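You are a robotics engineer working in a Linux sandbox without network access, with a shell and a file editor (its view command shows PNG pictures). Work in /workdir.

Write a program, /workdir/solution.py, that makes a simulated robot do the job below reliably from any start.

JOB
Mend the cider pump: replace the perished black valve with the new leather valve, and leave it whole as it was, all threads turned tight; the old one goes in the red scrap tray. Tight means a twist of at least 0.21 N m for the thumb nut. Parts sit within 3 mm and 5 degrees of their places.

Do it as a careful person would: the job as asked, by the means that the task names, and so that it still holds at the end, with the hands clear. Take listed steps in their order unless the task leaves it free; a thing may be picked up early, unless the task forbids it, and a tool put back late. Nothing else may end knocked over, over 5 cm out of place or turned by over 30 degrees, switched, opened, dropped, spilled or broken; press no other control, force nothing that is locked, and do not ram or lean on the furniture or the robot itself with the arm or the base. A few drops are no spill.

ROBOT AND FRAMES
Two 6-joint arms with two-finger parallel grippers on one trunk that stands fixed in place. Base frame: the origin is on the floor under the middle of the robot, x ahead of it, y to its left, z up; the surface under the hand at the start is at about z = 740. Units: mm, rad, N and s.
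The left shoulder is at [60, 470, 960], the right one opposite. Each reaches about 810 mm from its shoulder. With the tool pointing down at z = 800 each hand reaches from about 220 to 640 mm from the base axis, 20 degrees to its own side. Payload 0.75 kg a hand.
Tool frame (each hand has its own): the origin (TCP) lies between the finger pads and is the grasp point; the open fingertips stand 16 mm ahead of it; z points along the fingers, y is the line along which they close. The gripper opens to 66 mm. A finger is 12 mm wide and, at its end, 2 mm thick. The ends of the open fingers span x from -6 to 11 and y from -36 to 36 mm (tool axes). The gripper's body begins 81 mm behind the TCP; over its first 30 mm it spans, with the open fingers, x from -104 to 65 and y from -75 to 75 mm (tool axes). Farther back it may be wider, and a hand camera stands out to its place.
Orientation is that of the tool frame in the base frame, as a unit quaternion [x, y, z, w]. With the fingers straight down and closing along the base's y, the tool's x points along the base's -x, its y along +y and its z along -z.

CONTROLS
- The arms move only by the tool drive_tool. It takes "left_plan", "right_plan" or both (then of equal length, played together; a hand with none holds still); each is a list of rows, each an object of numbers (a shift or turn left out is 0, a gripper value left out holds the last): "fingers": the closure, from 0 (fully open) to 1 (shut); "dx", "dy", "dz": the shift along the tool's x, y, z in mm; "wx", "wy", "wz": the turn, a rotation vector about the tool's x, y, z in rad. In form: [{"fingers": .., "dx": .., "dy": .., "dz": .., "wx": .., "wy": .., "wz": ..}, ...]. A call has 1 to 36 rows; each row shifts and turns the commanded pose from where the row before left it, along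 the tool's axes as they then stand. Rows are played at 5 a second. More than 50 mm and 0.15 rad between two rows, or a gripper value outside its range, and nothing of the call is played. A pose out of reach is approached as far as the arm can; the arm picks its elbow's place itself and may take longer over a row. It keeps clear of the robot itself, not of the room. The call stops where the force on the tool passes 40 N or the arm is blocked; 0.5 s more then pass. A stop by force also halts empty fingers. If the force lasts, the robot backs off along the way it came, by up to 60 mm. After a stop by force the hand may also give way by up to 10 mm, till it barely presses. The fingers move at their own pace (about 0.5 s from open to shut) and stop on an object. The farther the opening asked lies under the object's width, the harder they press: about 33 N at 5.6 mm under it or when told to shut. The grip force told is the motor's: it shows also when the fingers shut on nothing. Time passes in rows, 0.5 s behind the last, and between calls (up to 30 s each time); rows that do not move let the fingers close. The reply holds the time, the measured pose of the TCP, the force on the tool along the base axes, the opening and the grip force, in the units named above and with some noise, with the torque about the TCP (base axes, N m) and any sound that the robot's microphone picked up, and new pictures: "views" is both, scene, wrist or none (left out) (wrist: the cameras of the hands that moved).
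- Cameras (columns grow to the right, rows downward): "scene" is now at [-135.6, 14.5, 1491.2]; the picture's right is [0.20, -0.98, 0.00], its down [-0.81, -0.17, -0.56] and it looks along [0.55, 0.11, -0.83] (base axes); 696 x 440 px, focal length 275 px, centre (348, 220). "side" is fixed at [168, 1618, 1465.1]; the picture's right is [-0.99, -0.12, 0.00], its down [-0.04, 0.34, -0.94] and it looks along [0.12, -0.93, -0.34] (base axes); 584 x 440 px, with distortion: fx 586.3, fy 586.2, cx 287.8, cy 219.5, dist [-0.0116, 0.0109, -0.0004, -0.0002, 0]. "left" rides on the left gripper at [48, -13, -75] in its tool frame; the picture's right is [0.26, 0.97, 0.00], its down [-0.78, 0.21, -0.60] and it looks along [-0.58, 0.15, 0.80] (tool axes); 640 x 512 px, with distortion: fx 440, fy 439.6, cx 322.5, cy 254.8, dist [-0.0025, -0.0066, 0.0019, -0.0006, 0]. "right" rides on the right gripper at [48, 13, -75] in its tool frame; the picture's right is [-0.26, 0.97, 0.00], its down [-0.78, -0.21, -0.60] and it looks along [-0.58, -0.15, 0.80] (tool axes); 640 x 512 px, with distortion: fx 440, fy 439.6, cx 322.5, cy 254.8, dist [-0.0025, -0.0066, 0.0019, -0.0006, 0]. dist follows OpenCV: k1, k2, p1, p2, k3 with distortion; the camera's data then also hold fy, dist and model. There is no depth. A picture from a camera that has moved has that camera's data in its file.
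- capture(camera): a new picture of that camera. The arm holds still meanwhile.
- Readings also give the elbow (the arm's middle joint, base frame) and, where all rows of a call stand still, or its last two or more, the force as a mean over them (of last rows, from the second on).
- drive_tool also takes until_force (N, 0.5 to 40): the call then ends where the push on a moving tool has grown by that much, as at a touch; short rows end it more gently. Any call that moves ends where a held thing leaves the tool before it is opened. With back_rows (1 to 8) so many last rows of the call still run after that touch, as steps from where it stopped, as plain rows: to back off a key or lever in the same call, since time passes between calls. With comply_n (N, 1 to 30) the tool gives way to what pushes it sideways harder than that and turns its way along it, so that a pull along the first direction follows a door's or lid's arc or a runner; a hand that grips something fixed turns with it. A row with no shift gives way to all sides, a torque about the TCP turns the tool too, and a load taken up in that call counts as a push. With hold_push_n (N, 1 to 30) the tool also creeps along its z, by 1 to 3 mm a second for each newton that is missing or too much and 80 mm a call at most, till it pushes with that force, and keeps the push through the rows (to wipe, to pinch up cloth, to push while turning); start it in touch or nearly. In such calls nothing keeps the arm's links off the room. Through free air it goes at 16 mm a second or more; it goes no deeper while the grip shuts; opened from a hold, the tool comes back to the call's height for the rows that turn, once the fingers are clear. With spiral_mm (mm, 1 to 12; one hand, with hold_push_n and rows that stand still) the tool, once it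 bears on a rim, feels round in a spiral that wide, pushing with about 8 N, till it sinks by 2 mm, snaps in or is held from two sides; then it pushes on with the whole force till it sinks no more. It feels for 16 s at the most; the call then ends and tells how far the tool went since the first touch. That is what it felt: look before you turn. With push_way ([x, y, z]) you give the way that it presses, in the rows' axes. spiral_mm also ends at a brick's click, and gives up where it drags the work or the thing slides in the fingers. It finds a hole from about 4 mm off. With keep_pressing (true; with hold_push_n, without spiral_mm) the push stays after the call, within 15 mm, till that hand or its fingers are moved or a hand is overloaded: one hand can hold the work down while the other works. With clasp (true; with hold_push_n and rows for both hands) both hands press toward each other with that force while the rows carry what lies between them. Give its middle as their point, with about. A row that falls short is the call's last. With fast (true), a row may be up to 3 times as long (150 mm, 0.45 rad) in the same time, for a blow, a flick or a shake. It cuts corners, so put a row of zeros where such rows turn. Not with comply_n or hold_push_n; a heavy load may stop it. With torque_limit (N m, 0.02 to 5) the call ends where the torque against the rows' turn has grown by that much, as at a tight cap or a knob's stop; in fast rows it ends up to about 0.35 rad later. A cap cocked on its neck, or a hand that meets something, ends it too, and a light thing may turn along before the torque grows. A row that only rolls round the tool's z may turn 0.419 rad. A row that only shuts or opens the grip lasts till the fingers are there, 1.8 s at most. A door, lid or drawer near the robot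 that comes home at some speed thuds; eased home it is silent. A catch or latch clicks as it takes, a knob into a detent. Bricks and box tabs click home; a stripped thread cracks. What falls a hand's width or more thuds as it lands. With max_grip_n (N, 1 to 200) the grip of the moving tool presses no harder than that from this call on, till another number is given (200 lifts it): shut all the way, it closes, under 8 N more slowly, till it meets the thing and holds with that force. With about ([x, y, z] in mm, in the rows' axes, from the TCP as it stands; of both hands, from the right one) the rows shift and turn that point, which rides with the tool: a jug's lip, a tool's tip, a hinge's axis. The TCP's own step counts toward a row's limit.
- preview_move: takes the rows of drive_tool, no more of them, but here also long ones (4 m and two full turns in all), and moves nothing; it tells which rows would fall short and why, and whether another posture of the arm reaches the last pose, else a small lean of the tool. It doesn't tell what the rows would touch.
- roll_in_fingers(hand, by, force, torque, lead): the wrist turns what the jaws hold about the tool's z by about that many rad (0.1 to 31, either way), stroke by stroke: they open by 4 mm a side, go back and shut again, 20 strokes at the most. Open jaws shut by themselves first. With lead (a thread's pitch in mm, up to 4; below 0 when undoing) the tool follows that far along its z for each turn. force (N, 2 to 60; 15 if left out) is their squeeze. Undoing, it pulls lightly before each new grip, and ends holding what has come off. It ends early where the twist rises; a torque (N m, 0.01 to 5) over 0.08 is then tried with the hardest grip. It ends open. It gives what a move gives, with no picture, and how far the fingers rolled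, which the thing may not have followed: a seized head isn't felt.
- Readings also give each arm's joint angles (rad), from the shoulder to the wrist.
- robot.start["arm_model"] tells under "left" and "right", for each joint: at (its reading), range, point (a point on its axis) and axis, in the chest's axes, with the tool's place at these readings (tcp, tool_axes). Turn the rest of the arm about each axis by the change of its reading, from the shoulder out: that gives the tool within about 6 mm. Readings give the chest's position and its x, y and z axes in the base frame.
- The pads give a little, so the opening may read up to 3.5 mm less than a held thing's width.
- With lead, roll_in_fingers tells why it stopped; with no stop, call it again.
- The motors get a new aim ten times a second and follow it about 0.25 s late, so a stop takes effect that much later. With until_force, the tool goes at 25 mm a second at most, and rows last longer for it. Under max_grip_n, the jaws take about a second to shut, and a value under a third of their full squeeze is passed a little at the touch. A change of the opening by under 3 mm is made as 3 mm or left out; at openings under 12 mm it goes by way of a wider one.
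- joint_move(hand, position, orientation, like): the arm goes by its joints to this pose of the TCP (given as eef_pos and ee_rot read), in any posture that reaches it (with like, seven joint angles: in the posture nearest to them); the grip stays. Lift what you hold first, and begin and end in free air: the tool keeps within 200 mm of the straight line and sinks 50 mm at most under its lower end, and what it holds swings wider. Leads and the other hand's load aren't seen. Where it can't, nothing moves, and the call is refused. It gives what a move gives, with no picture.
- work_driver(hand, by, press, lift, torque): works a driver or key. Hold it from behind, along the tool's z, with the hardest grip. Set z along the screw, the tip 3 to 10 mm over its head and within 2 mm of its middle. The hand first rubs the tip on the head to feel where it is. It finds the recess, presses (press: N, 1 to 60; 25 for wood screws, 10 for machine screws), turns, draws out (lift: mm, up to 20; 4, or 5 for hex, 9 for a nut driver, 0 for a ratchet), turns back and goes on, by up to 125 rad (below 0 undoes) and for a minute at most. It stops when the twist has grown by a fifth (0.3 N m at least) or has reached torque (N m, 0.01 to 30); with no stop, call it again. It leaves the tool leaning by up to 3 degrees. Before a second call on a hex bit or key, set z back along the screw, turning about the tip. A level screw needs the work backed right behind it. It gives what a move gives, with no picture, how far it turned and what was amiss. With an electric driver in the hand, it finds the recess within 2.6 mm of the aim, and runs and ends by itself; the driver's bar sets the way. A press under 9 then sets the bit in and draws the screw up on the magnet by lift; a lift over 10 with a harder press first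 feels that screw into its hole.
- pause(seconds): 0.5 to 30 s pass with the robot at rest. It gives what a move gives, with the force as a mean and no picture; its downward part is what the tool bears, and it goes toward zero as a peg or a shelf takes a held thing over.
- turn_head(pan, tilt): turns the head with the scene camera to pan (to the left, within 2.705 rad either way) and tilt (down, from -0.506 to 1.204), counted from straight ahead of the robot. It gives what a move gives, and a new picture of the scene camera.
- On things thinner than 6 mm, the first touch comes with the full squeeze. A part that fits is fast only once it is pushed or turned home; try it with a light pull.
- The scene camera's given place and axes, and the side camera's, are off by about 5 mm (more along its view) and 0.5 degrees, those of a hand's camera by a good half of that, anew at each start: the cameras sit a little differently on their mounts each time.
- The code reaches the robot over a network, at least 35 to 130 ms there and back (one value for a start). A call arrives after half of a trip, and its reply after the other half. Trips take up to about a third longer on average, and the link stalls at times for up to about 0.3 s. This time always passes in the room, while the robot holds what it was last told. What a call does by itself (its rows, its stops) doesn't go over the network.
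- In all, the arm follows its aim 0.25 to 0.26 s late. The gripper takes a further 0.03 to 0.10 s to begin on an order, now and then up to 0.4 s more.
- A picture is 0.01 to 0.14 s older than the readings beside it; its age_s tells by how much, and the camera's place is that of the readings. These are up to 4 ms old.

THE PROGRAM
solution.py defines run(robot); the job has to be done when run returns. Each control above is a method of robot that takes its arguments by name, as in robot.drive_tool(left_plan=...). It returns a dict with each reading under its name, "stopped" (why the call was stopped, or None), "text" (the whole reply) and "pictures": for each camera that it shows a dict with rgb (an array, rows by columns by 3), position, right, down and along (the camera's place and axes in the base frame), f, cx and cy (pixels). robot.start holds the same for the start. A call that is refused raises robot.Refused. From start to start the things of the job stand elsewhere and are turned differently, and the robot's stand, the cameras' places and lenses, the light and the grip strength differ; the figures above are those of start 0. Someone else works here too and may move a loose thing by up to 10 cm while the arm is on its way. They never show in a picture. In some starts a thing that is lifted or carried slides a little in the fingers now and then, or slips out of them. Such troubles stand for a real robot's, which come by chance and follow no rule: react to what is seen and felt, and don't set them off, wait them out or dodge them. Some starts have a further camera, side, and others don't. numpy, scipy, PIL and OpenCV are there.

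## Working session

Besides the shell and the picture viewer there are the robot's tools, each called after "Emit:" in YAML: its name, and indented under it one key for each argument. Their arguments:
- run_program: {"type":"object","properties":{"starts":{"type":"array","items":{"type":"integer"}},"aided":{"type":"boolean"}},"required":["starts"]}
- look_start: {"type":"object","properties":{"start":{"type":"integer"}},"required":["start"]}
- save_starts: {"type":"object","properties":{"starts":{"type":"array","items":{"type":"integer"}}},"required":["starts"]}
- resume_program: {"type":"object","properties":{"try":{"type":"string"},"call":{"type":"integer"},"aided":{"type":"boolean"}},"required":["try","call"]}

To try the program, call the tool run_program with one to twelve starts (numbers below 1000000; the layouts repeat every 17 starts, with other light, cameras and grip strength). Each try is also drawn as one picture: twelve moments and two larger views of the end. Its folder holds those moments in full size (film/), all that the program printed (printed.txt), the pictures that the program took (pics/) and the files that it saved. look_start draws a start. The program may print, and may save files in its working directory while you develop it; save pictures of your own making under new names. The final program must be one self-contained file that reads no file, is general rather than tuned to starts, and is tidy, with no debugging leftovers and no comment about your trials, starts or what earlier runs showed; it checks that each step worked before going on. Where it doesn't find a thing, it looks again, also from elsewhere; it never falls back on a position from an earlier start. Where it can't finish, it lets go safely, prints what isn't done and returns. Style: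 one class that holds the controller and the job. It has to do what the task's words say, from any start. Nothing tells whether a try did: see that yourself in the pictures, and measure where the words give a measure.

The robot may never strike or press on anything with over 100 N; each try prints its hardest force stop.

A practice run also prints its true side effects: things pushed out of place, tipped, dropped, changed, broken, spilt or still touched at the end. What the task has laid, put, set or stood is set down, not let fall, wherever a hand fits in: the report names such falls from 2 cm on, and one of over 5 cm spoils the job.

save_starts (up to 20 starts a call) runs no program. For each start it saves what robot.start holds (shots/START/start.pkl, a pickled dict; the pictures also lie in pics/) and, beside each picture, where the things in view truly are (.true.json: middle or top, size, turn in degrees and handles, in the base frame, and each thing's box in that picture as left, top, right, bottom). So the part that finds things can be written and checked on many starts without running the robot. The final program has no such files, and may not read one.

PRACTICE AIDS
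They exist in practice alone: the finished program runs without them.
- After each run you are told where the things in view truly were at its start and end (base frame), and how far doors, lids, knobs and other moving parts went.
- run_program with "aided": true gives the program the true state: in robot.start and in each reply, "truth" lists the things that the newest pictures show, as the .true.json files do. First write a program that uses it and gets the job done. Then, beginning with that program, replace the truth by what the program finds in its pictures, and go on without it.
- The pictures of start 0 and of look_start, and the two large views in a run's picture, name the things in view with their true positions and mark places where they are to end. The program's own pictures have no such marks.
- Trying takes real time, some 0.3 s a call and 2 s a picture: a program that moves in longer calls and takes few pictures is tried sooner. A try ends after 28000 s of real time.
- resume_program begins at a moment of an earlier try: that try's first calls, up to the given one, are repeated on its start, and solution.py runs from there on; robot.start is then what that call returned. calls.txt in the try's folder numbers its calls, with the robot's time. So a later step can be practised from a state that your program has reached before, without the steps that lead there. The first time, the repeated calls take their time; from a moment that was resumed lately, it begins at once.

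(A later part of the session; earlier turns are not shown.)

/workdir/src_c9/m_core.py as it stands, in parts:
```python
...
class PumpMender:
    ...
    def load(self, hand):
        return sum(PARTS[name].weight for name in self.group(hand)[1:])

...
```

```bash
cd /workdir; cat src/o_plan.py; cat dev.py; cat mock.py; cat mk.sh rep.py
```

```text
    # ------------------------------------------------------------ finding room

    def outside(self, hand):
        """Points, in the tool's axes, all over the hand and what it holds."""
        back = inverse(self.tool(hand))
        return np.vstack([hand_skin(self.width(hand))] + [apply(back @ self.pose(name), PARTS[name].skin)
                                                          for name in self.group(hand)[1:]])

    def merit(self, hand, tools, points, scene):
        """From 1 down, how well the arm reaches all the poses and how much room it has there."""
        arm, worst, postures = self.arms[hand], 1.0, []
        for tool in tools:
            postures.append(self.joints_for(hand, tool))
            worst = min(worst, ease(arm, postures[-1]) / (0.3 if tool is tools[0] else 0.12))
            if worst < 0.2:
                return worst
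        for tool, joints in zip(tools, postures):
            worst = min(worst, room(arm, joints, tool, points, scene))
            if worst < 0.2:
                break
        return worst

    def merits(self, hand, name, tools):
        """The merit and the joints of each pose for gripping the part or letting go; the wrist stays off the back."""
        thing = PARTS[name]
        points, scene = hand_skin(thing.opening, tips=False), self.scene(self.group(name))
        weight = thing.weight + PARTS['head'].weight * (name == 'plunger')
        merits = [-1.0 if tool[0, 2] < -0.15 and tool[0, 3] - 230 * tool[0, 2] > 490 else
                  self.merit(hand, [tool, backed(tool, up=thing.lift), backed(tool, thing.standoff)], points, scene)
                  for tool in tools]
        postures = [self.joints_for(hand, tool) if merit > 0 else np.zeros(6) for tool, merit in zip(tools, merits)]
        if weight:
            merits = np.minimum(merits, [reserve(self.arms[hand], joints, weight) for joints in postures])
        return np.array(merits), np.array(postures)

    def strain(self, name, first, last):
        """What it costs in merit to carry the part from one posture to another; a tall one has to stay upright."""
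        change = np.abs(last - first).max(-1)
        return 0.03 * change + (change > 1.9) * (name in TALL)

    def best_turn(self, name, parent, place, turns):
        """The turn of its place at which the held part is best set down, and the merit of that."""
        hand, places = self.holder(name), [place @ standing(0, 0, 0, angle) for angle in turns]
        merits, postures = self.merits(hand, name, [self.goal(name, parent, option) for option in places])
        merits = merits - self.strain(name, self.joints(hand), postures)
        return places[safest(merits)], merits.max()

    def passable(self, hand, path, ends, points, scene):
        """Whether the path keeps room enough, but for what it lacks close to its ends (pairs of place and room)."""
        arm, lean = self.arms[hand], self.tool(hand)[2, :3]
        if path is None or np.abs(np.diff(path, axis=0)).max(initial=0) > 0.4:
            return False
        for joints in path[2::4] + path[::4] + path[1::2]:
            tool = self.tool_at(hand, joints)
            needed = min([1.8] + [slack - 0.3 + np.linalg.norm(tool[:3, 3] - place) / 45 for place, slack in ends])
            tilted = self.held(hand) in TALL and np.linalg.norm(tool[2, :3] - lean) > 0.15
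            if ease(arm, joints) < 0.02 or tilted or room(arm, joints, tool, points, scene) < needed:
                return False
        return True

    def route(self, hand, goal):
        """A clear way to the goal as joint paths: drawing back, crossing over, and coming in."""
        start, points = self.tool(hand), self.outside(hand)
        scene = self.scene(self.group(hand)) + self.partner(hand, 40)
        ends = [(tool[:3, 3], room(self.arms[hand], self.joints(hand), tool, points, scene)) for tool in (start, goal)]
        for detours in (SHORT_DETOURS, WIDE_DETOURS):
            ways = [[(start, [], 0)], [(goal, [], 0)]]
            for (found, end), (back, up, inward, aside, lean) in product(zip(ways, (start, goal)), detours[1:]):
                way = heading(self.arms[hand].shoulder - end[:3, 3])
                via, sideways = backed(end, back, up), level(way + np.pi / 2)
                via = nudged(via, np.r_[level(way) * inward + sideways * aside, sideways * lean], via[:3, 3])
                leg = self.straight(hand, start, via) if end is start else self.straight(hand, via, goal)
                if self.passable(hand, leg, ends, points, scene):
                    found.append((via, leg, back + up + inward + abs(aside) + 200 * lean))
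            pairs = sorted(product(*ways), key=lambda pair: pair[0][2] + pair[1][2])
            for ((first, leaving, _), (last, coming, _)), crossing in product(pairs, (self.straight, self.swing)):
                across = crossing(hand, first, last)
                if self.passable(hand, across, ends, points, scene):
                    return leaving, across, coming
        raise RuntimeError(f'I find no clear way for the {hand} hand')

    def travel(self, hand, goal):
        self.make_way(hand)
        self.follow(hand, goal)

    def make_way(self, hand):
        """Rests the other hand; but first this one, if it bars the way."""
        try:
            self.rest(PARTNER[hand])
        except RuntimeError:
            self.rest(hand)
            self.rest(PARTNER[hand])

    def follow(self, hand, goal):
        paces = (14, 22, 14) if self.held(hand) in TALL else (22, 38, 22)
        for path, pace in zip(self.route(hand, goal), paces):
            if path and self.glide(hand, path, pace):
                raise LookupError('foot')

    def rest(self, hand):
        """Takes the hand out of the way, high up on its own side."""
        if not self.motors[hand].resting:
            self.follow(hand, frame((300, 380 * SIDES[hand], 1060), DOWN))
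            self.motors[hand].resting = True

    def parking(self, name):
        """Free places on the table for the part, the handiest first; the head may overhang the nuts and the dish."""
        here, scene, places = self.pose(name)[:2, 3], self.scene(self.group(name)), []
        sizes = [PARTS['head' if name == 'plunger' and other not in (*NUTS, 'dish') else name].radius
                 for other in self.things if other not in self.group(name)]
        for x, y in PARKING:
            spot = np.array([[x, y, TABLE + 3], [x, y, TABLE + 20]])
            free = min(distance(thing.solids, pose, spot).min() - size for (thing, pose), size in zip(scene, sizes))
            cost = np.linalg.norm(spot[0, :2] - here) + 3 * max(0, 70 - free) + 2 * max(0, 180 - abs(y))
            if name in TALL:
                cost += sum(8 * max(0, 230 - np.linalg.norm(spot[0, :2] - self.pose(site)[:2, 3] + (60, 0)))
                            for site in ('foot', 'dish', 'tray')) + 5 * max(0, 240 - abs(y))
            elif name in NUTS:
                cost -= 1.5 * x
            if free > 25:
                places.append((cost, x, y))
        return [standing(x, y, TABLE) for _, x, y in sorted(places)]

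    def grip_for(self, name, targets, hands, keep_yaw=False, leans=None):
        """The hand and hold that take the part from where it stands to the first target that serves."""
        source, best, tables = self.pose(name), Record(merit=0.45, hand=None), {}
        for target, lean, hand in product(targets, leans or PARTS[name].leans, hands):
            holds = [grasp(name, way, lean) for way in TURNS]
            if (hand, lean) not in tables:
                tables[hand, lean] = self.merits(hand, name, [source @ hold for hold in holds])
            here, first = tables[hand, lean]
            if here.max() <= best.merit:
                continue
            there, last = self.merits(hand, name, [target @ hold for hold in holds])
            merits = np.minimum(here[:, None], there) - self.strain(name, first[:, None], last)
            merits = merits.diagonal() if keep_yaw else merits.max(1)
            if merits.max() > best.merit:
                best = Record(merit=merits.max() + 0.05, hand=hand, hold=holds[safest(merits)], target=target)
            if best.merit > 0.85:
                break
        return best if best.hand else None

    def own_hands(self, name):
        """Both hands, the one on the part's side first."""
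        aside = self.pose(name)[1, 3] - (self.pose('foot')[1, 3] if name in NUTS else 0)
        return sorted(SIDES, key=lambda hand: -SIDES[hand] * aside)

    def turning(self, name, hands, arcs):
        """The best strokes for a nut, by rolling an upright wrist or in true arcs about the rod; None if none."""
        seat, scene = self.pose('foot') @ SEATS[name], self.scene([name])
        points, best = hand_skin(PARTS[name].opening, tips=False), None
        longest = 1.1 if arcs else 1.3
        for lean, hand in product(STROKE_LEANS if arcs else STROKE_LEANS[:3], hands):
            bonus = -8 * lean - 0.15 * hands.index(hand)
            radial = heading(-apply(inverse(seat), self.arms[hand].shoulder))
            for slant in (0.0,) if arcs or not lean else (0.0, -0.35, 0.35, -0.7, 0.7):
                if best and best.score > longest + bonus - 0.01:
                    break
                base = grasp(name, radial + slant, lean)
                first, count = longest_run([
                    ease(self.arms[hand], self.joints_for(hand, backed(tool, PARTS[name].standoff, 7))) > 0.05
                    and self.merit(hand, [tool, backed(tool, up=7)], points, scene) > 0.6
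                    for tool in (seat @ turned(base, way, arcs) for way in TURNS)])
                span = min(0.1 * (count - 1), longest)
                if span > 0.55 and (not best or span + bonus > best.score):
                    best = Record(score=span + bonus, hand=hand, span=span, lean=lean, arcs=arcs,
                                  hold=turned(base, TURNS[first] + 0.05 * (count - 1), arcs))
        return best

    def strokes_for(self, name, rolls=True):
        hands = self.own_hands(name)
        strokes = rolls and self.turning(name, hands, False) or self.turning(name, hands, True)
        if strokes is None:
            raise RuntimeError(f'neither hand can turn the {name}')
        return strokes

import pickle,time,traceback
np.set_printoptions(suppress=True,linewidth=200,precision=1)
MAXREC=6
TRUE={'plunger':'pump plunger','foot':'cider pump foot','barrel':'copper barrel','head':'pump head','guard':'valve guard','old valve':'perished black valve','new valve':'new leather valve','tray':'red scrap tray'}
class Counted:
    def __init__(s,r,n=0): s.r=r;s.n=n;s.start=r.start;s.Refused=r.Refused;s.truth=None
    def __getattr__(s,k):
        def call(**a):
            out=getattr(s.r,k)(**a);s.n+=1
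            if k=='capture': s.truth=out.get('truth')
            for l in out['text'].split('\n'):
                if 'sound' in l.lower() or 'hear' in l.lower(): print('  #%d SOUND'%s.n,l[:150])
            if out.get('stopped'): print('  #%d STOP'%s.n,out['stopped'][:130])
            return out
        return call
class Dev(PumpMender):
    STATE=('motors','belief','doubt','mounts','things','arms')
    def __init__(s,robot):
        s.log=[];s.calls=[];s.marks={};s.first=0
        s.nrec=0
        if RESUME and robot.start['time']>5:
            L=pickle.load(open('/workdir/runs/%s/log.pkl'%RESUME[0],'rb'));n,st=L['marks'][RESUME[1]]
            s.robot=Counted(robot,n);s.now=st.pop('now');s.__dict__.update(pickle.loads(st['p']));s.first=RESUME[1];s.slots=st['slots'];s.marks={k:v for k,v in L['marks'].items() if k<RESUME[1]}
            assert abs(robot.start['time']-s.now['time'])<3,'not the resumed moment'
            if s.things.pop('knob',0):
                for n in ('plunger','head'): s.things[n]=Record(parent='foot',place=SEATS[n].copy())
            for m in s.motors.values():
                if not hasattr(m,'pivot'): m.pivot=np.array([280.,0,1090]);m.lag=LAG_MEAN;m.doubt=np.diag(LAG_SPREAD**2)
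        else: super().__init__(Counted(robot))
    def p(s,*a): print('  #%d t%.0f'%(s.robot.n,s.now['time']),*a)
    def drive(s,h,rows,**o):
        r=super().drive(h,rows,**o);m=s.motors[h]
        s.calls.append(dict(n=s.robot.n,h=h,aim=m.aim.copy(),q=s.joints(h),lag=m.lag.copy(),pivot=m.pivot,F=np.array(s.now[h+'_contact_force']),M=np.array(s.now[h+'_wrist_torque']),w=s.width(h),stop=r,tool=s.tool(h),rows=len(rows),fing='fingers' in rows[0] or 'dx' not in rows[0],held=s.group(h)[1:2]))
        return r
    def view(s,h):
        v=super().view(h);v.i=len(s.log)
        s.log.append(dict(h=h,tag='#%d'%s.robot.n,jpg=cv2.imencode('.jpg',v.rgb,[1,95])[1],pose=v.pose,focal=v.focal,centre=v.centre,mount=s.mounts[h],width=s.width(h),tool=s.tool(h),truth=s.robot.truth,world={n:s.pose(n) for n in s.things},hiding=v.hiding,parents={n:t.parent for n,t in s.things.items()},fits=[]))
        return v
    def match(s,view,name,guesses,spread,reach):
        global fit
        old=fit;got=[]
        def spy(*a): got.append(old(*a));return got[-1]
        fit=spy
        try: r=super().match(view,name,guesses,spread,reach)
        finally: fit=old
        if got:
            b=r or max(got,key=lambda f:f.quality+f.colour/2)
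            s.log[view.i]['fits'].append((name,s.shape(name)[1],b.pose,view.pose,r is not None,b.quality,b.colour,b.count))
            s.p('v%d %s %s q%.2f c%.2f n%d'%(view.i,name,'ok' if r else 'BAD',b.quality,b.colour,b.count),'d',b.pose[:3,3]-guesses[0][:3,3] if len(guesses)==1 else b.pose[:3,3],'tilt %.1f'%np.degrees(np.arccos(min(1,b.pose[2,2]))),s.err(name,b.pose) if name!='foot' else '')
        return r
    def err(s,name,pose):
        T=[o for o in s.robot.truth or [] if 'centre' in o and o['name']==TRUE.get(name,'thumb nut')]
        if not T: return ''
        o=min(T,key=lambda o:np.linalg.norm(pose[:2,3]-o['centre'][:2]));c=apply(pose,(0,-17.5*(name=='head'),o['size'][2]/2-(name=='head')))
        F=[o for o in s.robot.truth if 'centre' in o and o['name']==TRUE['foot']]
        off=np.r_[s.pose('foot')[:2,3]-F[0]['centre'][:2],0] if F else 0
        return 'err %s true %s yaw %.0f tilt %.0f'%(c-o['centre']-off,o['centre'],o['yaw'],o['tilt'])
    def slide(s,h,goal,point,end,stride=5.):
        n=s.robot.n;r=super().slide(h,goal,point,end,stride);s.p('slide to %.0f x%d: %.1f aside'%(end,s.robot.n-n,r),np.degrees(gap(s.tool(h),goal,point)[3:]),gap(s.tool(h),goal,point)[:2],'F',s.now[h+'_contact_force']);return r
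    def settle(s,h,goal,within,point=(0,0,0),tries=8):
        n=s.robot.n;super().settle(h,goal,within,point,tries);g=gap(s.tool(h),goal,point);s.p('settle x%d'%(s.robot.n-n),g[:3],np.degrees(g[3:]))
    def clamp(s,h,n):
        try: super().clamp(h,n)
        finally: s.p('clamp',h,n,s.width(h),s.now[h+'_gripper_force'])
    def comes_away(s,h):
        z=s.tool(h)[2,3];r=super().comes_away(h);s.p('pull',r,'%.1f'%(s.tool(h)[2,3]-z),s.width(h));return r
    def wring(s,n,k): c=s.robot.n;r=super().wring(n,k);s.p('wring %.2f x%d'%(r,s.robot.n-c),s.width(k.hand));return r
    def recover(s,n):
        s.p('RECOVER',n,[l.strip()[-30:] for l in traceback.format_exception(s.why)[-3:-1] for l in l.split('\n')[:1]] if s.why else '');s.nrec+=1
        if s.nrec>MAXREC: raise RuntimeError('dev limit')
        super().recover(n)
    why=None
    def rise(s,n,p): r=super().rise(n,p);s.p('rise %.1f'%r);return r
    def pass_gate(s,n,p,g): s.p('gate',n,g);super().pass_gate(n,p,g)
    def turning(s,n,hands,arcs):
        b=super().turning(n,hands,arcs)
        if b: s.p('turning',arcs,b.hand,'span %.1f lean %.2f'%(b.span,b.lean))
        return b
    def take(s,n,g): s.p('take',n,g.hand,'lean %.2f merit %.2f to'%(np.arccos(min(1,-g.hold[2,2])),g.merit),g.target[:3,3]);super().take(n,g)
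    def follow(s,h,g):
        t=s.now['time'];super().follow(h,g);s.p('went',h,g[:3,3],'off',s.tool(h)[:3,3]-g[:3,3],'%.0fs'%(s.now['time']-t))
    def steps(s): return super().steps()[s.first:LAST]
    def persist(s,step,*a):
        k=s.first;s.first+=1;s.p('=== STEP',k,a[0])
        s.marks[k]=(s.robot.n,dict(p=pickle.dumps({n:getattr(s,n) for n in s.STATE}),slots=s.slots,now={n:v for n,v in s.now.items() if n!='pictures'}))
        def spy(*a):
            try: return step(*a)
            except LookupError as e: s.why=e;raise
        super().persist(spy,*a)
def run(robot):
    import sys,os,io,contextlib
    d=Dev(robot);buf=io.StringIO()
    try:
        with contextlib.redirect_stdout(buf):
            try: d.mend()
            except Exception: print(traceback.format_exc())
    finally:
        t=buf.getvalue();open('dev.txt','w').write(t);pickle.dump(dict(log=d.log,marks=d.marks,calls=d.calls,arms=d.arms),open('log.pkl','wb'))
        print('t%.0f'%d.now['time'],' | '.join([l.strip()[:110] for l in t.split('\n') if any(k in l for k in ('RECOVER','Stopped','SOUND','Error','could not'))][:8]),'| steps done:',t.count('Done:'))
import pickle,json,glob,sys,time
exec(''.join(open(f).read() for f in sorted(glob.glob('/workdir/src/[a-y]_*.py'))))
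np.set_printoptions(suppress=True,linewidth=200,precision=2)
def truth(i):
    S=pickle.load(open(f'/workdir/shots/{i%17}/start.pkl','rb'));T={}
    for f in glob.glob(f'/workdir/shots/{i%17}/pics/*.true.json'):
        for o in json.load(open(f))['things']:
            if 'centre' in o: T[o['name']]=o
    def P(n,z,d): o=T.get(n,d);return standing(o['centre'][0],o['centre'][1],z,np.radians(o['yaw']))
    W={'foot':P('cider pump foot',740,0),'new valve':P('new leather valve',744,dict(centre=(450,380),yaw=0)),'tray':P('red scrap tray',740,dict(centre=(520,-300),yaw=0))}
    if i>=17:
        r=np.random.default_rng(i)
        while 1:
            f=(r.uniform(310,465),r.uniform(-100,120));v=(r.uniform(400,505),r.uniform(200,490));t=(r.uniform(430,590),r.uniform(-380,-100))
            if np.hypot(*np.subtract(f,v))>215 and np.hypot(*np.subtract(f,t))>215: break
        W={'foot':standing(*f,740,r.uniform(-2.3,-.75)),'new valve':standing(*v,744),'tray':standing(*t,740,r.uniform(-.3,.3))}
    return S,W
class Fake:
    class Refused(Exception): pass
    def __init__(s,S): s.start=S;s.now=dict(S);s.now['stopped']=None;s.t=0;s.cmd={};s.q={};s.grip=24
    def drive_tool(s,**k):
        h='left' if 'left_plan' in k else 'right';rows=k[h+'_plan'];assert 1<=len(rows)<=36;s.t+=.65+.2*len(rows);arm=s.m.arms[h]
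        if h not in s.cmd: s.cmd[h]=s.m.read(h);s.q[h]=s.m.joints(h)
        for r in rows:
            d=[r.get(a,0) for a in ('dx','dy','dz','wx','wy','wz')];s.cmd[h]=s.cmd[h]@frame(d[:3],turn(d[3:]))
            a=solve(arm,s.cmd[h]);assert a is not None and a[2]>.2,'short %s'%a
            sag,play=lag_terms(arm,s.q[h],s.m.motors[h].pivot,s.m.load(h));a=a-sag@LAG_MEAN;play=play@LAG_MEAN;s.q[h]=np.clip(s.q[h],a-play,a+play)
            if 'fingers' in r: s.now[h+'_width']=max(66*(1-r['fingers']),s.grip if r['fingers']==1 else 0);s.t+=.3
        T=forward(arm,s.q[h])[0];s.now[h+'_eef_pos']=T[:3,3];s.now[h+'_ee_rot']=Rotation.from_matrix(T[:3,:3]).as_quat();s.now[h+'_joint angles']=np.insert(s.q[h],2,0)
        return dict(s.now)
class M(PumpMender):
    def __init__(s,i):
        S,s.W=truth(i);r=Fake(S);r.m=s;super().__init__(r);s.out=[];s.views=0
    def calibrate_cameras(s):
        for h in SIDES: s.mounts[h]=inverse(s.read(h))@camera_pose(s.now['pictures'][h])
    def view(s,h): s.views+=1;return Record(pose=s.tool(h)@s.mounts[h],focal=np.array([440,440.]),centre=np.array([320,256.]))
    def discover(s,v,n):
        p=project(v,s.W[n][:3,3])
        if not(40<p[0]<600 and 30<p[1]<400): return False
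        s.note(n,'table',s.W[n]);return True
    def sight(s,h,n): s.views+=1
    def match(s,v,n,g,p,r): return Record(pose=g[0],weight=p)
    def vantages(s,h,n):
        r=super().vantages(h,n);s.out.append('eye'+'+'.join('%.1f/%.1f'%(wrap(heading(t[:3,1])-1.57),np.arccos(min(1,-t[2,2]))) for t in r));return r
    def clamp(s,h,n): s.robot.grip=np.mean(PARTS[n].widths);super().clamp(h,n)
    def slide(s,h,g,p,end,stride=5):
        r=super().slide(h,g,p,max(0,end),stride)
        if abs(r-max(0,end))>2: s.out.append('slide!%.0f/%.0f'%(r,end))
        return r
    def comes_away(s,h): return s.holder(NUTS[0]) is None and s.holder(NUTS[1]) is None
    def twist(s,n,k,a,**o): s.robot.grip=26;super().twist(n,k,a,**o);return bool(o) and s.things[n].place[2,3]<=156
    def wring(s,n,k): super().wring(n,k);return .45
    def strokes_for(s,n,rolls=True):
        b=super().strokes_for(n,rolls)
        if len(s.out)<2 or not rolls: s.out.append('%s%s %.1f/%.2f'%('arc' if b.arcs else 'rol',b.hand[0],b.span,b.lean))
        return b
    def take(s,n,g):
        s.out.append('%s:%s%.1f m%.1f'%(n[:3],g.hand[0],np.arccos(min(1,-g.hold[2,2])),g.merit))
        super().take(n,g)
    def release(s,n,p,pl,w):
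        if p=='table': s.out.append('>(%d,%d)'%tuple(pl[:2,3]))
        super().release(n,p,pl,w)
    def recover(s,n): s.out.append('RECOVER %s'%n);super().recover(n)
    def route(s,h,g):
        try: return super().route(h,g)
        except RuntimeError:
            pts,sc=s.outside(h),s.scene(s.group(h))
            print('NOWAY',h,[(T[:3,3],s.joints_for(h,T),round(room(s.arms[h],s.joints(h),T,pts,sc),1)) for T in (s.tool(h),g)],s.group(h));raise
    def travel(s,h,g):
        if V: print('travel',h,g[:3,3],'way %.2f lean %.2f'%(heading(g[:3,1])-1.57,np.arccos(-g[2,2])),s.joints_for(h,g),flush=True)
        super().travel(h,g)
V=0
if __name__=='__main__':
    import traceback
    V='v' in sys.argv
    for i in [int(a) for a in sys.argv[1:] if a!='v']:
        m=M(i);t=time.time()
        try:
            for st in m.steps(): m.persist(*st[1:])
            m.let_go();r='OK'
        except Exception as e:
            r='FAIL %s: %r'%(st[0],e)
            if V or not isinstance(e,RuntimeError): traceback.print_exc()
        print(i,m.W['foot'][:2,3].round(),round(np.degrees(heading(m.W['foot'][:3,0]))),r,'sim %.0f cpu %.0f views %d'%(m.robot.t,time.time()-t,m.views),' '.join(m.out),flush=True)
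#!/bin/sh
# mk.sh: final program; mk.sh dev [LAST [RUN STEP]]: with the logging subclass, stopping before step LAST, resuming at STEP of RUN
cd /workdir
if [ "$1" = dev ]; then
 cat src/[a-y]_*.py dev.py > solution.py
 echo "LAST=${2:-None}" >> solution.py
 if [ -n "$3" ]; then echo "RESUME=('$3',$4)" >> solution.py; grep "STEP $4 " runs/$3/dev.txt; else echo "RESUME=None" >> solution.py; fi
else cat src/[a-z]_*.py > solution.py; fi
python3 -m py_compile solution.py
def rep(f,a,b):
    f='/workdir/src/'+[n for n in __import__('os').listdir('/workdir/src') if n.startswith(f+'_')][0] if len(f)==1 else f
    s=open(f).read();assert a in s,(f,a);open(f,'w').write(s.replace(a,b))
```

```bash
cd /workdir; cat src/a_geom.py src/e_arm.py src/f_body.py
```

```text
from functools import partial
from itertools import product
from types import SimpleNamespace as Record

import cv2
import numpy as np
from scipy.optimize import least_squares
from scipy.spatial.transform import Rotation

# ---------------------------------------------------------------- geometry

TABLE = 740.0
BENCH = ((200.0, 620.0), (-560.0, 560.0))  # the x and y of the table that the hands can get at
UP = np.array([0.0, 0.0, 1.0])


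def turn(vector):
    return Rotation.from_rotvec(np.array(vector, float)).as_matrix()


def turn_of(matrix):
    return Rotation.from_matrix(matrix[:3, :3]).as_rotvec()


def frame(position=(0, 0, 0), rotation=None):
    pose = np.eye(4)
    pose[:3, 3] = position
    if rotation is not None:
        pose[:3, :3] = rotation
    return pose


def inverse(pose):
    return frame(-pose[:3, :3].T @ pose[:3, 3], pose[:3, :3].T)


def apply(pose, points):
    return np.asarray(points, float) @ pose[:3, :3].T + pose[:3, 3]


def unit(vector):
    vector = np.asarray(vector, float)
    return vector / (np.linalg.norm(vector, axis=-1, keepdims=True) + 1e-12)


def wrap(angle):
    return (angle + np.pi) % (2 * np.pi) - np.pi


def heading(vector):
    return float(np.arctan2(vector[1], vector[0]))


def level(angle):
    return np.array([np.cos(angle), np.sin(angle), 0.0])


def aligning(a, b):
    """The least rotation that takes direction a to direction b."""
    axis = np.cross(unit(a), unit(b))
    return turn(unit(axis) * np.arctan2(np.linalg.norm(axis), unit(a) @ unit(b)))


def nudged(pose, step, pivot):
    """The pose shifted by step[:3] and turned by step[3:] about the pivot, in the outer axes."""
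    rotation = turn(step[3:])
    return frame(pivot + step[:3] + rotation @ (pose[:3, 3] - pivot), rotation @ pose[:3, :3])


def gap(pose, goal, point):
    """The shift of a point that rides with the pose, and the turn, that lead to the goal."""
    return np.r_[apply(goal, point) - apply(pose, point), turn_of(goal @ inverse(pose))]


def standing(x, y, z, yaw=0.0):
    return frame((x, y, z), turn(UP * yaw))


def backed(tool, back=0.0, up=0.0):
    """The tool's pose drawn back along its fingers and raised."""
    return frame(UP * up - tool[:3, 2] * back) @ tool


# ---------------------------------------------------------------- the arms

DOWN = np.diag([-1.0, 1.0, -1.0])
MOVING = [0, 1, 3, 4, 5, 6]


def aimed(way, lean):
    """The tool's axes when it leans from straight down toward the heading way, the jaws closing level."""
    return turn(UP * way) @ turn((0, -lean, 0)) @ DOWN


def make_arm(model, chest):
    """The six moving joints of an arm, as they stand at the model's readings, in the base frame."""
    points = apply(chest, np.array(model['point'])[MOVING])
    return Record(at=np.array(model['at'])[MOVING], limits=np.array(model['range'])[MOVING], points=points,
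                  axes=unit(np.array(model['axis'])[MOVING] @ chest[:3, :3].T), shoulder=points[1],
                  tool=chest @ frame(model['tcp'], Rotation.from_matrix(np.array(model['tool_axes']).T).as_matrix()))


def forward(arm, joints):
    """The tool's pose, the joints' points, and how the TCP shifts and the tool turns with each joint."""
    total, points, axes = np.eye(4), [], []
    turns = Rotation.from_rotvec(arm.axes * (joints - arm.at)[:, None]).as_matrix()
    for point, axis, rotation in zip(arm.points, arm.axes, turns):
        points.append(apply(total, point))
        axes.append(total[:3, :3] @ axis)
        total = total @ frame(point - rotation @ point, rotation)
    tool = total @ arm.tool
    return tool, np.array(points), np.hstack([np.cross(axes, tool[:3, 3] - points), axes]).T


def angle_about(axis, a, b):
    return np.arctan2(axis @ np.cross(a, b), a @ b - (a @ axis) * (b @ axis))


def solve(arm, pose):
    """The joints for a pose, elbow up and wrist bent forward; None if it is out of reach."""
    shoulder, elbow, wrist = arm.points[1], arm.points[2], arm.points[4]
    goal = apply(pose @ inverse(arm.tool), wrist) - shoulder
    upper, fore = elbow - shoulder, wrist - elbow
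    cosine = (goal @ goal - upper @ upper - fore @ fore) / (2 * np.linalg.norm(upper) * np.linalg.norm(fore))
    if abs(cosine) >= 1:
        return None
    change = np.zeros(6)
    change[2] = np.arccos(cosine) - angle_about(arm.axes[2], upper, fore)
    change[0] = angle_about(arm.axes[0], wrist - shoulder, goal)
    change[1] = angle_about(arm.axes[1], upper + turn(arm.axes[2] * change[2]) @ fore,
                            turn(-arm.axes[0] * change[0]) @ goal)
    rest = (turn(arm.axes[0] * change[0]) @ turn(arm.axes[1] * (change[1] + change[2]))).T
    rest = rest @ pose[:3, :3] @ arm.tool[:3, :3].T
    along, pointing = unit(fore), arm.tool[:3, 2]
    change[4] = np.arccos(np.clip(along @ rest @ pointing, -1, 1)) - angle_about(arm.axes[4], along, pointing)
    change[3] = angle_about(arm.axes[3], pointing, rest @ pointing)
    rest = (turn(arm.axes[3] * change[3]) @ turn(arm.axes[4] * change[4])).T @ rest
    change[5] = angle_about(arm.axes[5], arm.tool[:3, 0], rest @ arm.tool[:3, 0])
    return wrap(arm.at + change)


def ease(arm, joints):
    """How far (rad) the joints are from their stops, a straight elbow and a straight wrist."""
    if joints is None:
        return -1.0
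    return min(np.min(joints - arm.limits[:, 0]), np.min(arm.limits[:, 1] - joints),
               joints[2] - 0.27, joints[4] - 0.2)


# The tool truly lies off its reading by offsets of the joints, of the arm's stand and of the tool's flange.
ERROR_SPREAD = np.r_[[0.007] * 3, [0.035] * 3, [0.003] * 12, [5.0] * 3, [0.01] * 3, [1.5] * 3, [0.006] * 3]
ERROR_REST = np.r_[[0.7] * 3, [0.004] * 3]


def carried(offset):
    """How a small shift and turn of a body at one point shows at another point, offset from it."""
    link = np.eye(6)
    link[:3, 3:] = np.cross(np.eye(3), offset).T
    return link


def error_terms(arm, joints):
    tool, _, slopes = forward(arm, joints)
    return np.hstack([slopes, slopes * np.sin(joints), slopes * np.cos(joints),
                      carried(tool[:3, 3] - arm.shoulder), np.kron(np.eye(2), tool[:3, :3])])


# A joint trails its aim by a sag, plus its play in the way that it goes, plus a jerk of chance (rad).
# The terms of that lag are, in sixes: an offset of the commanded pose; and for each joint a passing offset,
# its sag per N m of the arm's weight and of a load, its least play, and its further play per N m.
LAG_MEAN = np.ravel([[0] * 6, [0] * 6, (0, 3.2, 1.5, 7, 2, 0), (0, 3, 3.9, 15.4, 9.2, 0), (2.7, 3, 1, 4, 4, 2.5),
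                     (0, 1.8, 1.7, 0, 0, 0)]) / 1000
LAG_SPREAD = np.ravel([(4000, 4000, 7000, 14, 14, 10), [2.5] * 6, (0, 0.8, 1, 4, 4, 0), (0, 0.7, 1, 3.3, 2.3, 0),
                       (0.7, 2, 1.5, 1, 1, 0.8), (0, 0.4, 0.5, 0, 0, 0)]) / 1000
JERK = np.array([0.002, 0.003, 0.003, 0.0025, 0.003, 0.003])
JOINT_SETS = np.array([[number >> joint & 1 for joint in range(6)] for number in range(1, 64)], bool)


def torques(arm, joints, pull):
    """What each joint bears of the arm's own weight, and of an upward pull of the hand with that force."""
    tool, points, slopes = forward(arm, joints)
    elbow, wrist, hand, tip = (np.cross(slopes[3:].T, spot - points)[:, 2] / 1000
                               for spot in (points[2], points[4], apply(tool, UP * -110), tool[:3, 3]))
    return 6.9 * elbow * (np.arange(6) < 2) + 2.9 * wrist + 8.8 * hand, pull * tip


def reserve(arm, joints, pull):
    """How much more torque (N m) the shoulder could give while the hand pulls upward with that force."""
    weight, load = torques(arm, joints, pull)
    return 10.3 - abs(weight[1] + 0.77 * load[1])


def lag_terms(arm, joints, pivot, pull):
    """How the sag and the play of each joint depend on the terms, while the hand pulls upward with that force."""
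    tool, _, slopes = forward(arm, joints)
    weight, load = torques(arm, joints, pull)
    offset = np.linalg.solve(slopes, carried(tool[:3, 3] - pivot))
    return (np.hstack([offset, np.eye(6), np.diag(weight), np.diag(load), np.zeros((6, 12))]),
            np.hstack([np.zeros((6, 24)), np.eye(6), np.diag(np.abs(weight + 0.66 * load))]))


def forget(motors, first, kept):
    """Keeps only a share of what is known about six terms of the lag."""
    keep = np.ones(len(LAG_MEAN))
    keep[first:first + 6] = kept
    motors.lag = LAG_MEAN + keep * (motors.lag - LAG_MEAN)
    motors.doubt = motors.doubt * np.outer(keep, keep) + np.diag((1 - keep ** 2) * LAG_SPREAD ** 2)


def between(poses, step, angle):
    """The poses with so many more between them that no piece is longer than the step and the angle."""
    dense = poses[:1]
    for a, b in zip(poses, poses[1:]):
        shift, twist = b[:3, 3] - a[:3, 3], turn_of(inverse(a) @ b)
        count = int(max(1, np.ceil(np.linalg.norm(shift) / step), np.ceil(np.linalg.norm(twist) / angle)))
        dense += [frame(a[:3, 3] + shift * share, a[:3, :3] @ turn(twist * share))
                  for share in np.arange(1, count + 1) / count]
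    return dense


def paced(arm, path, pace):
    """The joint path cut into rows of about pace mm, shorter at both ends."""
    tools = [forward(arm, joints)[0] for joints in path]
    lengths = [max(np.linalg.norm(b[:3, 3] - a[:3, 3]), min(300, 9 * pace) * np.linalg.norm(turn_of(inverse(a) @ b)))
               for a, b in zip(tools, tools[1:])]
    along = np.cumsum([0] + lengths) + np.arange(len(path)) * 1e-6
    rows = np.arange(int(along[-1] / pace + 2.5))
    marks = np.cumsum(np.minimum(np.minimum(rows + 1, len(rows) - rows), 2.5))
    return np.column_stack([np.interp(marks / marks[-1] * along[-1], along, column) for column in np.array(path).T])


def rows_through(poses):
    steps = [inverse(a) @ b for a, b in zip(poses, poses[1:])]
    return [dict(zip(('dx', 'dy', 'dz', 'wx', 'wy', 'wz'), map(float, np.r_[step[:3, 3], turn_of(step)])))
            for step in steps]


def best_step(slopes, error):
    """The joint step that best takes out the error, sparing joints since each one that moves also jerks."""
    best = (np.inf, None)
    for chosen in JOINT_SETS:
        step = np.zeros(6)
        part = slopes[:, chosen]
        step[chosen] = np.linalg.solve(part.T @ part + np.eye(chosen.sum()) / 0.05 ** 2, part.T @ error)
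        cost = np.sum((slopes @ step - error) ** 2) + np.sum((part * JERK[chosen]) ** 2)
        if cost < best[0]:
            best = (cost, step)
    return best[1]

# ---------------------------------------------------------------- the room that a hand takes up

# Cross sections of a finger along the tool's z: z, least and most x, least and most y beyond the half opening.
FINGER_SECTIONS = np.array([(-76, -21, 21, 0, 24), (-62, -27, 28, 4, 24), (-46, -27, 28, 5, 23),
                            (-20, -15, 19, 3, 14), (0, -8, 13, 1, 6.5), (16.4, -2, 8, 0, 1.5)], float)
HAND_BOXES = [((-21, -75, -104), (21, 75, -74)), ((-104, -27, -142), (-50, 27, -88)),
              ((-50, -20, -136), (-21, 20, -96)), ((21, -28, -95), (62, 28, -66)),
              ((-32, -32, -160), (45, 32, -104)), ((-32, -32, -222), (32, 32, -160))]


def box(low, high, girth=0.0):
    return Record(stuff=OTHER, place=frame(np.add(low, high) / 2), half=np.abs(np.subtract(high, low)) / 2 + girth)


def finger_section(z):
    return [np.interp(z, FINGER_SECTIONS[:, 0], column) for column in FINGER_SECTIONS.T[1:]]


def finger_skin():
    points = []
    for z in np.linspace(FINGER_SECTIONS[0, 0], FINGER_SECTIONS[-1, 0], 19):
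        x0, x1, y0, y1 = finger_section(z)
        points += [(x, y, z) for x in np.linspace(x0, x1, int((x1 - x0) / 6) + 2) for y in (y0, y1)]
        points += [(x, (y0 + y1) / 2, z) for x in (x0, x1)]
    return np.array(points)


HAND_SKIN, FINGER_SKIN = skin([box(low, high) for low, high in HAND_BOXES], 9.0), finger_skin()


def hand_skin(width, tips=True):
    fingers = FINGER_SKIN if tips else FINGER_SKIN[FINGER_SKIN[:, 2] < 3]
    return np.vstack([HAND_SKIN] + [finger_points(fingers, width, side) for side in (-1, 1)])


def limb(arm, joints, width, girth):
    """The hand and forearm as a thing in the tool's axes, grown by the girth."""
    tool, points, _ = forward(arm, joints)
    solids = [box(low, high, girth) for low, high in HAND_BOXES]
    solids.append(pipe(OTHER, 36 + girth, *apply(inverse(tool), points[[4, 2]])))
    for side, (low, high) in product((-1, 1), ((-76, -40), (-40, -20), (-20, -7), (-7, 5), (5, 16))):
        x0, x1, y0, y1 = finger_section(0.7 * low + 0.3 * high)
        solids.append(box(*finger_points([(x0, y0, low), (x1, y1, high)], width, side), girth))
    return Record(solids=solids, radius=np.inf, top=np.inf)


def room(arm, joints, tool, points, scene):
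    """How much room the forearm and the points (tool axes) have, in margins, which grow away from the TCP."""
    elbow, wrist = forward(arm, joints)[1][[2, 4]]
    margins = np.r_[2 + 0.05 * np.linalg.norm(points, axis=1), [12] * 6]
    girths = np.r_[np.zeros(len(points)), [36] * 6]
    points = np.vstack([apply(tool, points), np.linspace(wrist, elbow, 6)])
    least = min(3.0, np.min((points[:, 2] - TABLE - girths) / margins))
    behind = points[:, 0] < 280
    if behind.any():
        least = min(least, np.min((distance(ROBOT, np.eye(4), points[behind]) - girths[behind]) / margins[behind]))
    for thing, pose in scene:
        away, reach = points - pose[:3, 3], girths + 3 * margins
        near = (np.hypot(away[:, 0], away[:, 1]) < thing.radius + reach) & (away[:, 2] < thing.top + reach)
        if near.any():
            least = min(least, np.min((distance(thing.solids, pose, points[near]) - girths[near]) / margins[near]))
    return least


def turned(hold, angle, upright):
    """The hold turned anticlockwise about the part's axis, or else about the tool's own."""
    return standing(0, 0, 0, angle) @ hold if upright else hold @ standing(0, 0, 0, -angle)


def longest_run(flags):
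    """Where the longest run of true flags begins, and how long it is."""
    changes = np.flatnonzero(np.diff(np.r_[0, flags, 0]))
    return max(zip(changes[::2], changes[1::2] - changes[::2]), key=lambda run: run[1], default=(0, 0))


def safest(merits):
    """Of merits all round a circle, the best one among good neighbours."""
    near = sum(np.roll(np.maximum(merits, 0), shift) * (9 - abs(shift)) for shift in range(-8, 9))
    return int(np.argmax(merits + near / 400))
```

```bash
cd /workdir; cat > t41.py <<'E'
import pickle,glob,sys,numpy as np
for f in sorted(glob.glob('runs/%s*/log.pkl'%sys.argv[1])):
    C=pickle.load(open(f,'rb'))['calls']
    d=np.array([np.abs(c['aim']-c['q']).max() if c['rows']<36 else 0 for c in C])
    o=np.argsort(-d)[:6]
    print(f[5:20],[(C[i]['n'],round(d[i],2),int(np.abs(C[i]['aim']-C[i]['q']).argmax())) for i in o])
E
python3 t41.py 04; python3 t41.py 039; sed -n 1,60p src/b_solid.py
```

```text
040_start0/log. [(810, np.float64(0.04), 1), (387, np.float64(0.04), 1), (389, np.float64(0.04), 1), (386, np.float64(0.04), 1), (533, np.float64(0.04), 1), (388, np.float64(0.03), 1)]
041_start18/log [(277, np.float64(0.12), 2), (208, np.float64(0.12), 2), (325, np.float64(0.11), 2), (278, np.float64(0.1), 2), (259, np.float64(0.09), 2), (181, np.float64(0.09), 2)]
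041_start20/log [(530, np.float64(0.05), 5), (698, np.float64(0.05), 1), (633, np.float64(0.05), 1), (966, np.float64(0.05), 1), (631, np.float64(0.05), 1), (701, np.float64(0.05), 1)]
041_start22/log [(768, np.float64(3.14), 5), (769, np.float64(2.84), 5), (767, np.float64(2.8), 5), (794, np.float64(2.69), 5), (839, np.float64(2.69), 5), (827, np.float64(2.69), 5)]
041_start24/log [(219, np.float64(0.07), 2), (195, np.float64(0.05), 2), (139, np.float64(0.05), 2), (191, np.float64(0.05), 2), (180, np.float64(0.05), 2), (130, np.float64(0.04), 1)]
041_start25/log [(307, np.float64(0.06), 2), (130, np.float64(0.05), 2), (191, np.float64(0.05), 2), (305, np.float64(0.05), 2), (129, np.float64(0.05), 2), (181, np.float64(0.05), 2)]
041_start26/log [(258, np.float64(0.04), 1), (712, np.float64(0.04), 3), (253, np.float64(0.04), 1), (705, np.float64(0.04), 1), (702, np.float64(0.04), 1), (478, np.float64(0.04), 2)]
041_start30/log [(595, np.float64(0.1), 2), (774, np.float64(0.09), 5), (783, np.float64(0.08), 2), (784, np.float64(0.08), 2), (791, np.float64(0.07), 2), (592, np.float64(0.07), 1)]
041_start33/log [(740, np.float64(0.08), 5), (831, np.float64(0.08), 5), (759, np.float64(0.08), 5), (765, np.float64(0.07), 5), (739, np.float64(0.07), 5), (786, np.float64(0.06), 5)]
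039_start0/log. [(382, np.float64(0.04), 1), (384, np.float64(0.04), 1), (381, np.float64(0.04), 1), (383, np.float64(0.03), 1), (450, np.float64(0.03), 1), (351, np.float64(0.03), 1)]

# ---------------------------------------------------------------- solids and their outlines

def round_solid(stuff, radius, low, high, x=0.0, y=0.0, top=None, bore=0.0, rims='lh'):
    """An upright cylinder, cone or tube; rims names those of its low and high rims that show."""
    return Record(stuff=stuff, place=frame((x, y, low)), half=None, radius=radius, bore=bore,
                  top=radius if top is None else top, length=high - low, rims=rims)


def pipe(stuff, radius, start, end, rims=''):
    way = np.subtract(end, start)
    return Record(stuff=stuff, place=frame(start, aligning(UP, way)), half=None, radius=radius,
                  bore=0.0, top=radius, length=np.linalg.norm(way), rims=rims)


def block(stuff, length, width, low, high, x=0.0, y=0.0, rims='lhs'):
    """A box; rims names those of its low, high and side edges that show."""
    return Record(stuff=stuff, place=frame((x, y, (low + high) / 2)),
                  half=np.array([length, width, high - low]) / 2, rims=rims)


def placed(solids, pose):
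    return [Record(**{**vars(solid), 'place': pose @ solid.place}) for solid in solids]


def middle_of(solids):
    return np.mean([solid.place[:3, 3] for solid in solids], 0)


def entry(solid, origin, rays):
    """Where each ray origin + t * ray enters the solid (t; inf where it misses)."""
    back = inverse(solid.place)
    o, d = apply(back, origin), rays @ back[:3, :3].T + 1e-9
    if solid.half is not None:
        a, b = (-solid.half - o) / d, (solid.half - o) / d
        near, far = np.minimum(a, b).max(1), np.maximum(a, b).min(1)
        return np.where((near < far) & (near > 0), near, np.inf)

    def crossing(radius, slope):
        r = radius + slope * o[2]
        qa = d[:, 0] ** 2 + d[:, 1] ** 2 - (slope * d[:, 2]) ** 2
        qb = o[0] * d[:, 0] + o[1] * d[:, 1] - slope * r * d[:, 2]
        square = qb ** 2 - qa * (o[0] ** 2 + o[1] ** 2 - r ** 2)
        root = np.sqrt(np.where(square > 0, square, np.nan))
        return (-qb - root) / qa, (-qb + root) / qa

    slope = (solid.top - solid.radius) / solid.length
    a, b = -o[2] / d[:, 2], (solid.length - o[2]) / d[:, 2]
    near, far = np.minimum(a, b), np.maximum(a, b)
    at = o + near[:, None] * d
    across = np.hypot(at[:, 0], at[:, 1])
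    first = np.where((across <= solid.radius + slope * at[:, 2]) & (across >= solid.bore), near, np.inf)
    walls = [crossing(solid.radius, slope)[0]] + ([crossing(solid.bore, 0.0)[1]] if solid.bore else [])
    for wall in walls:
        first = np.where((wall > near) & (wall < far) & (wall < first), wall, first)
    return np.where(first > 0, first, np.inf)


def cast(scene, origin, rays):
    """The nearest hit of each ray among (solids, pose) pairs, and the stuff that it is made of."""
```

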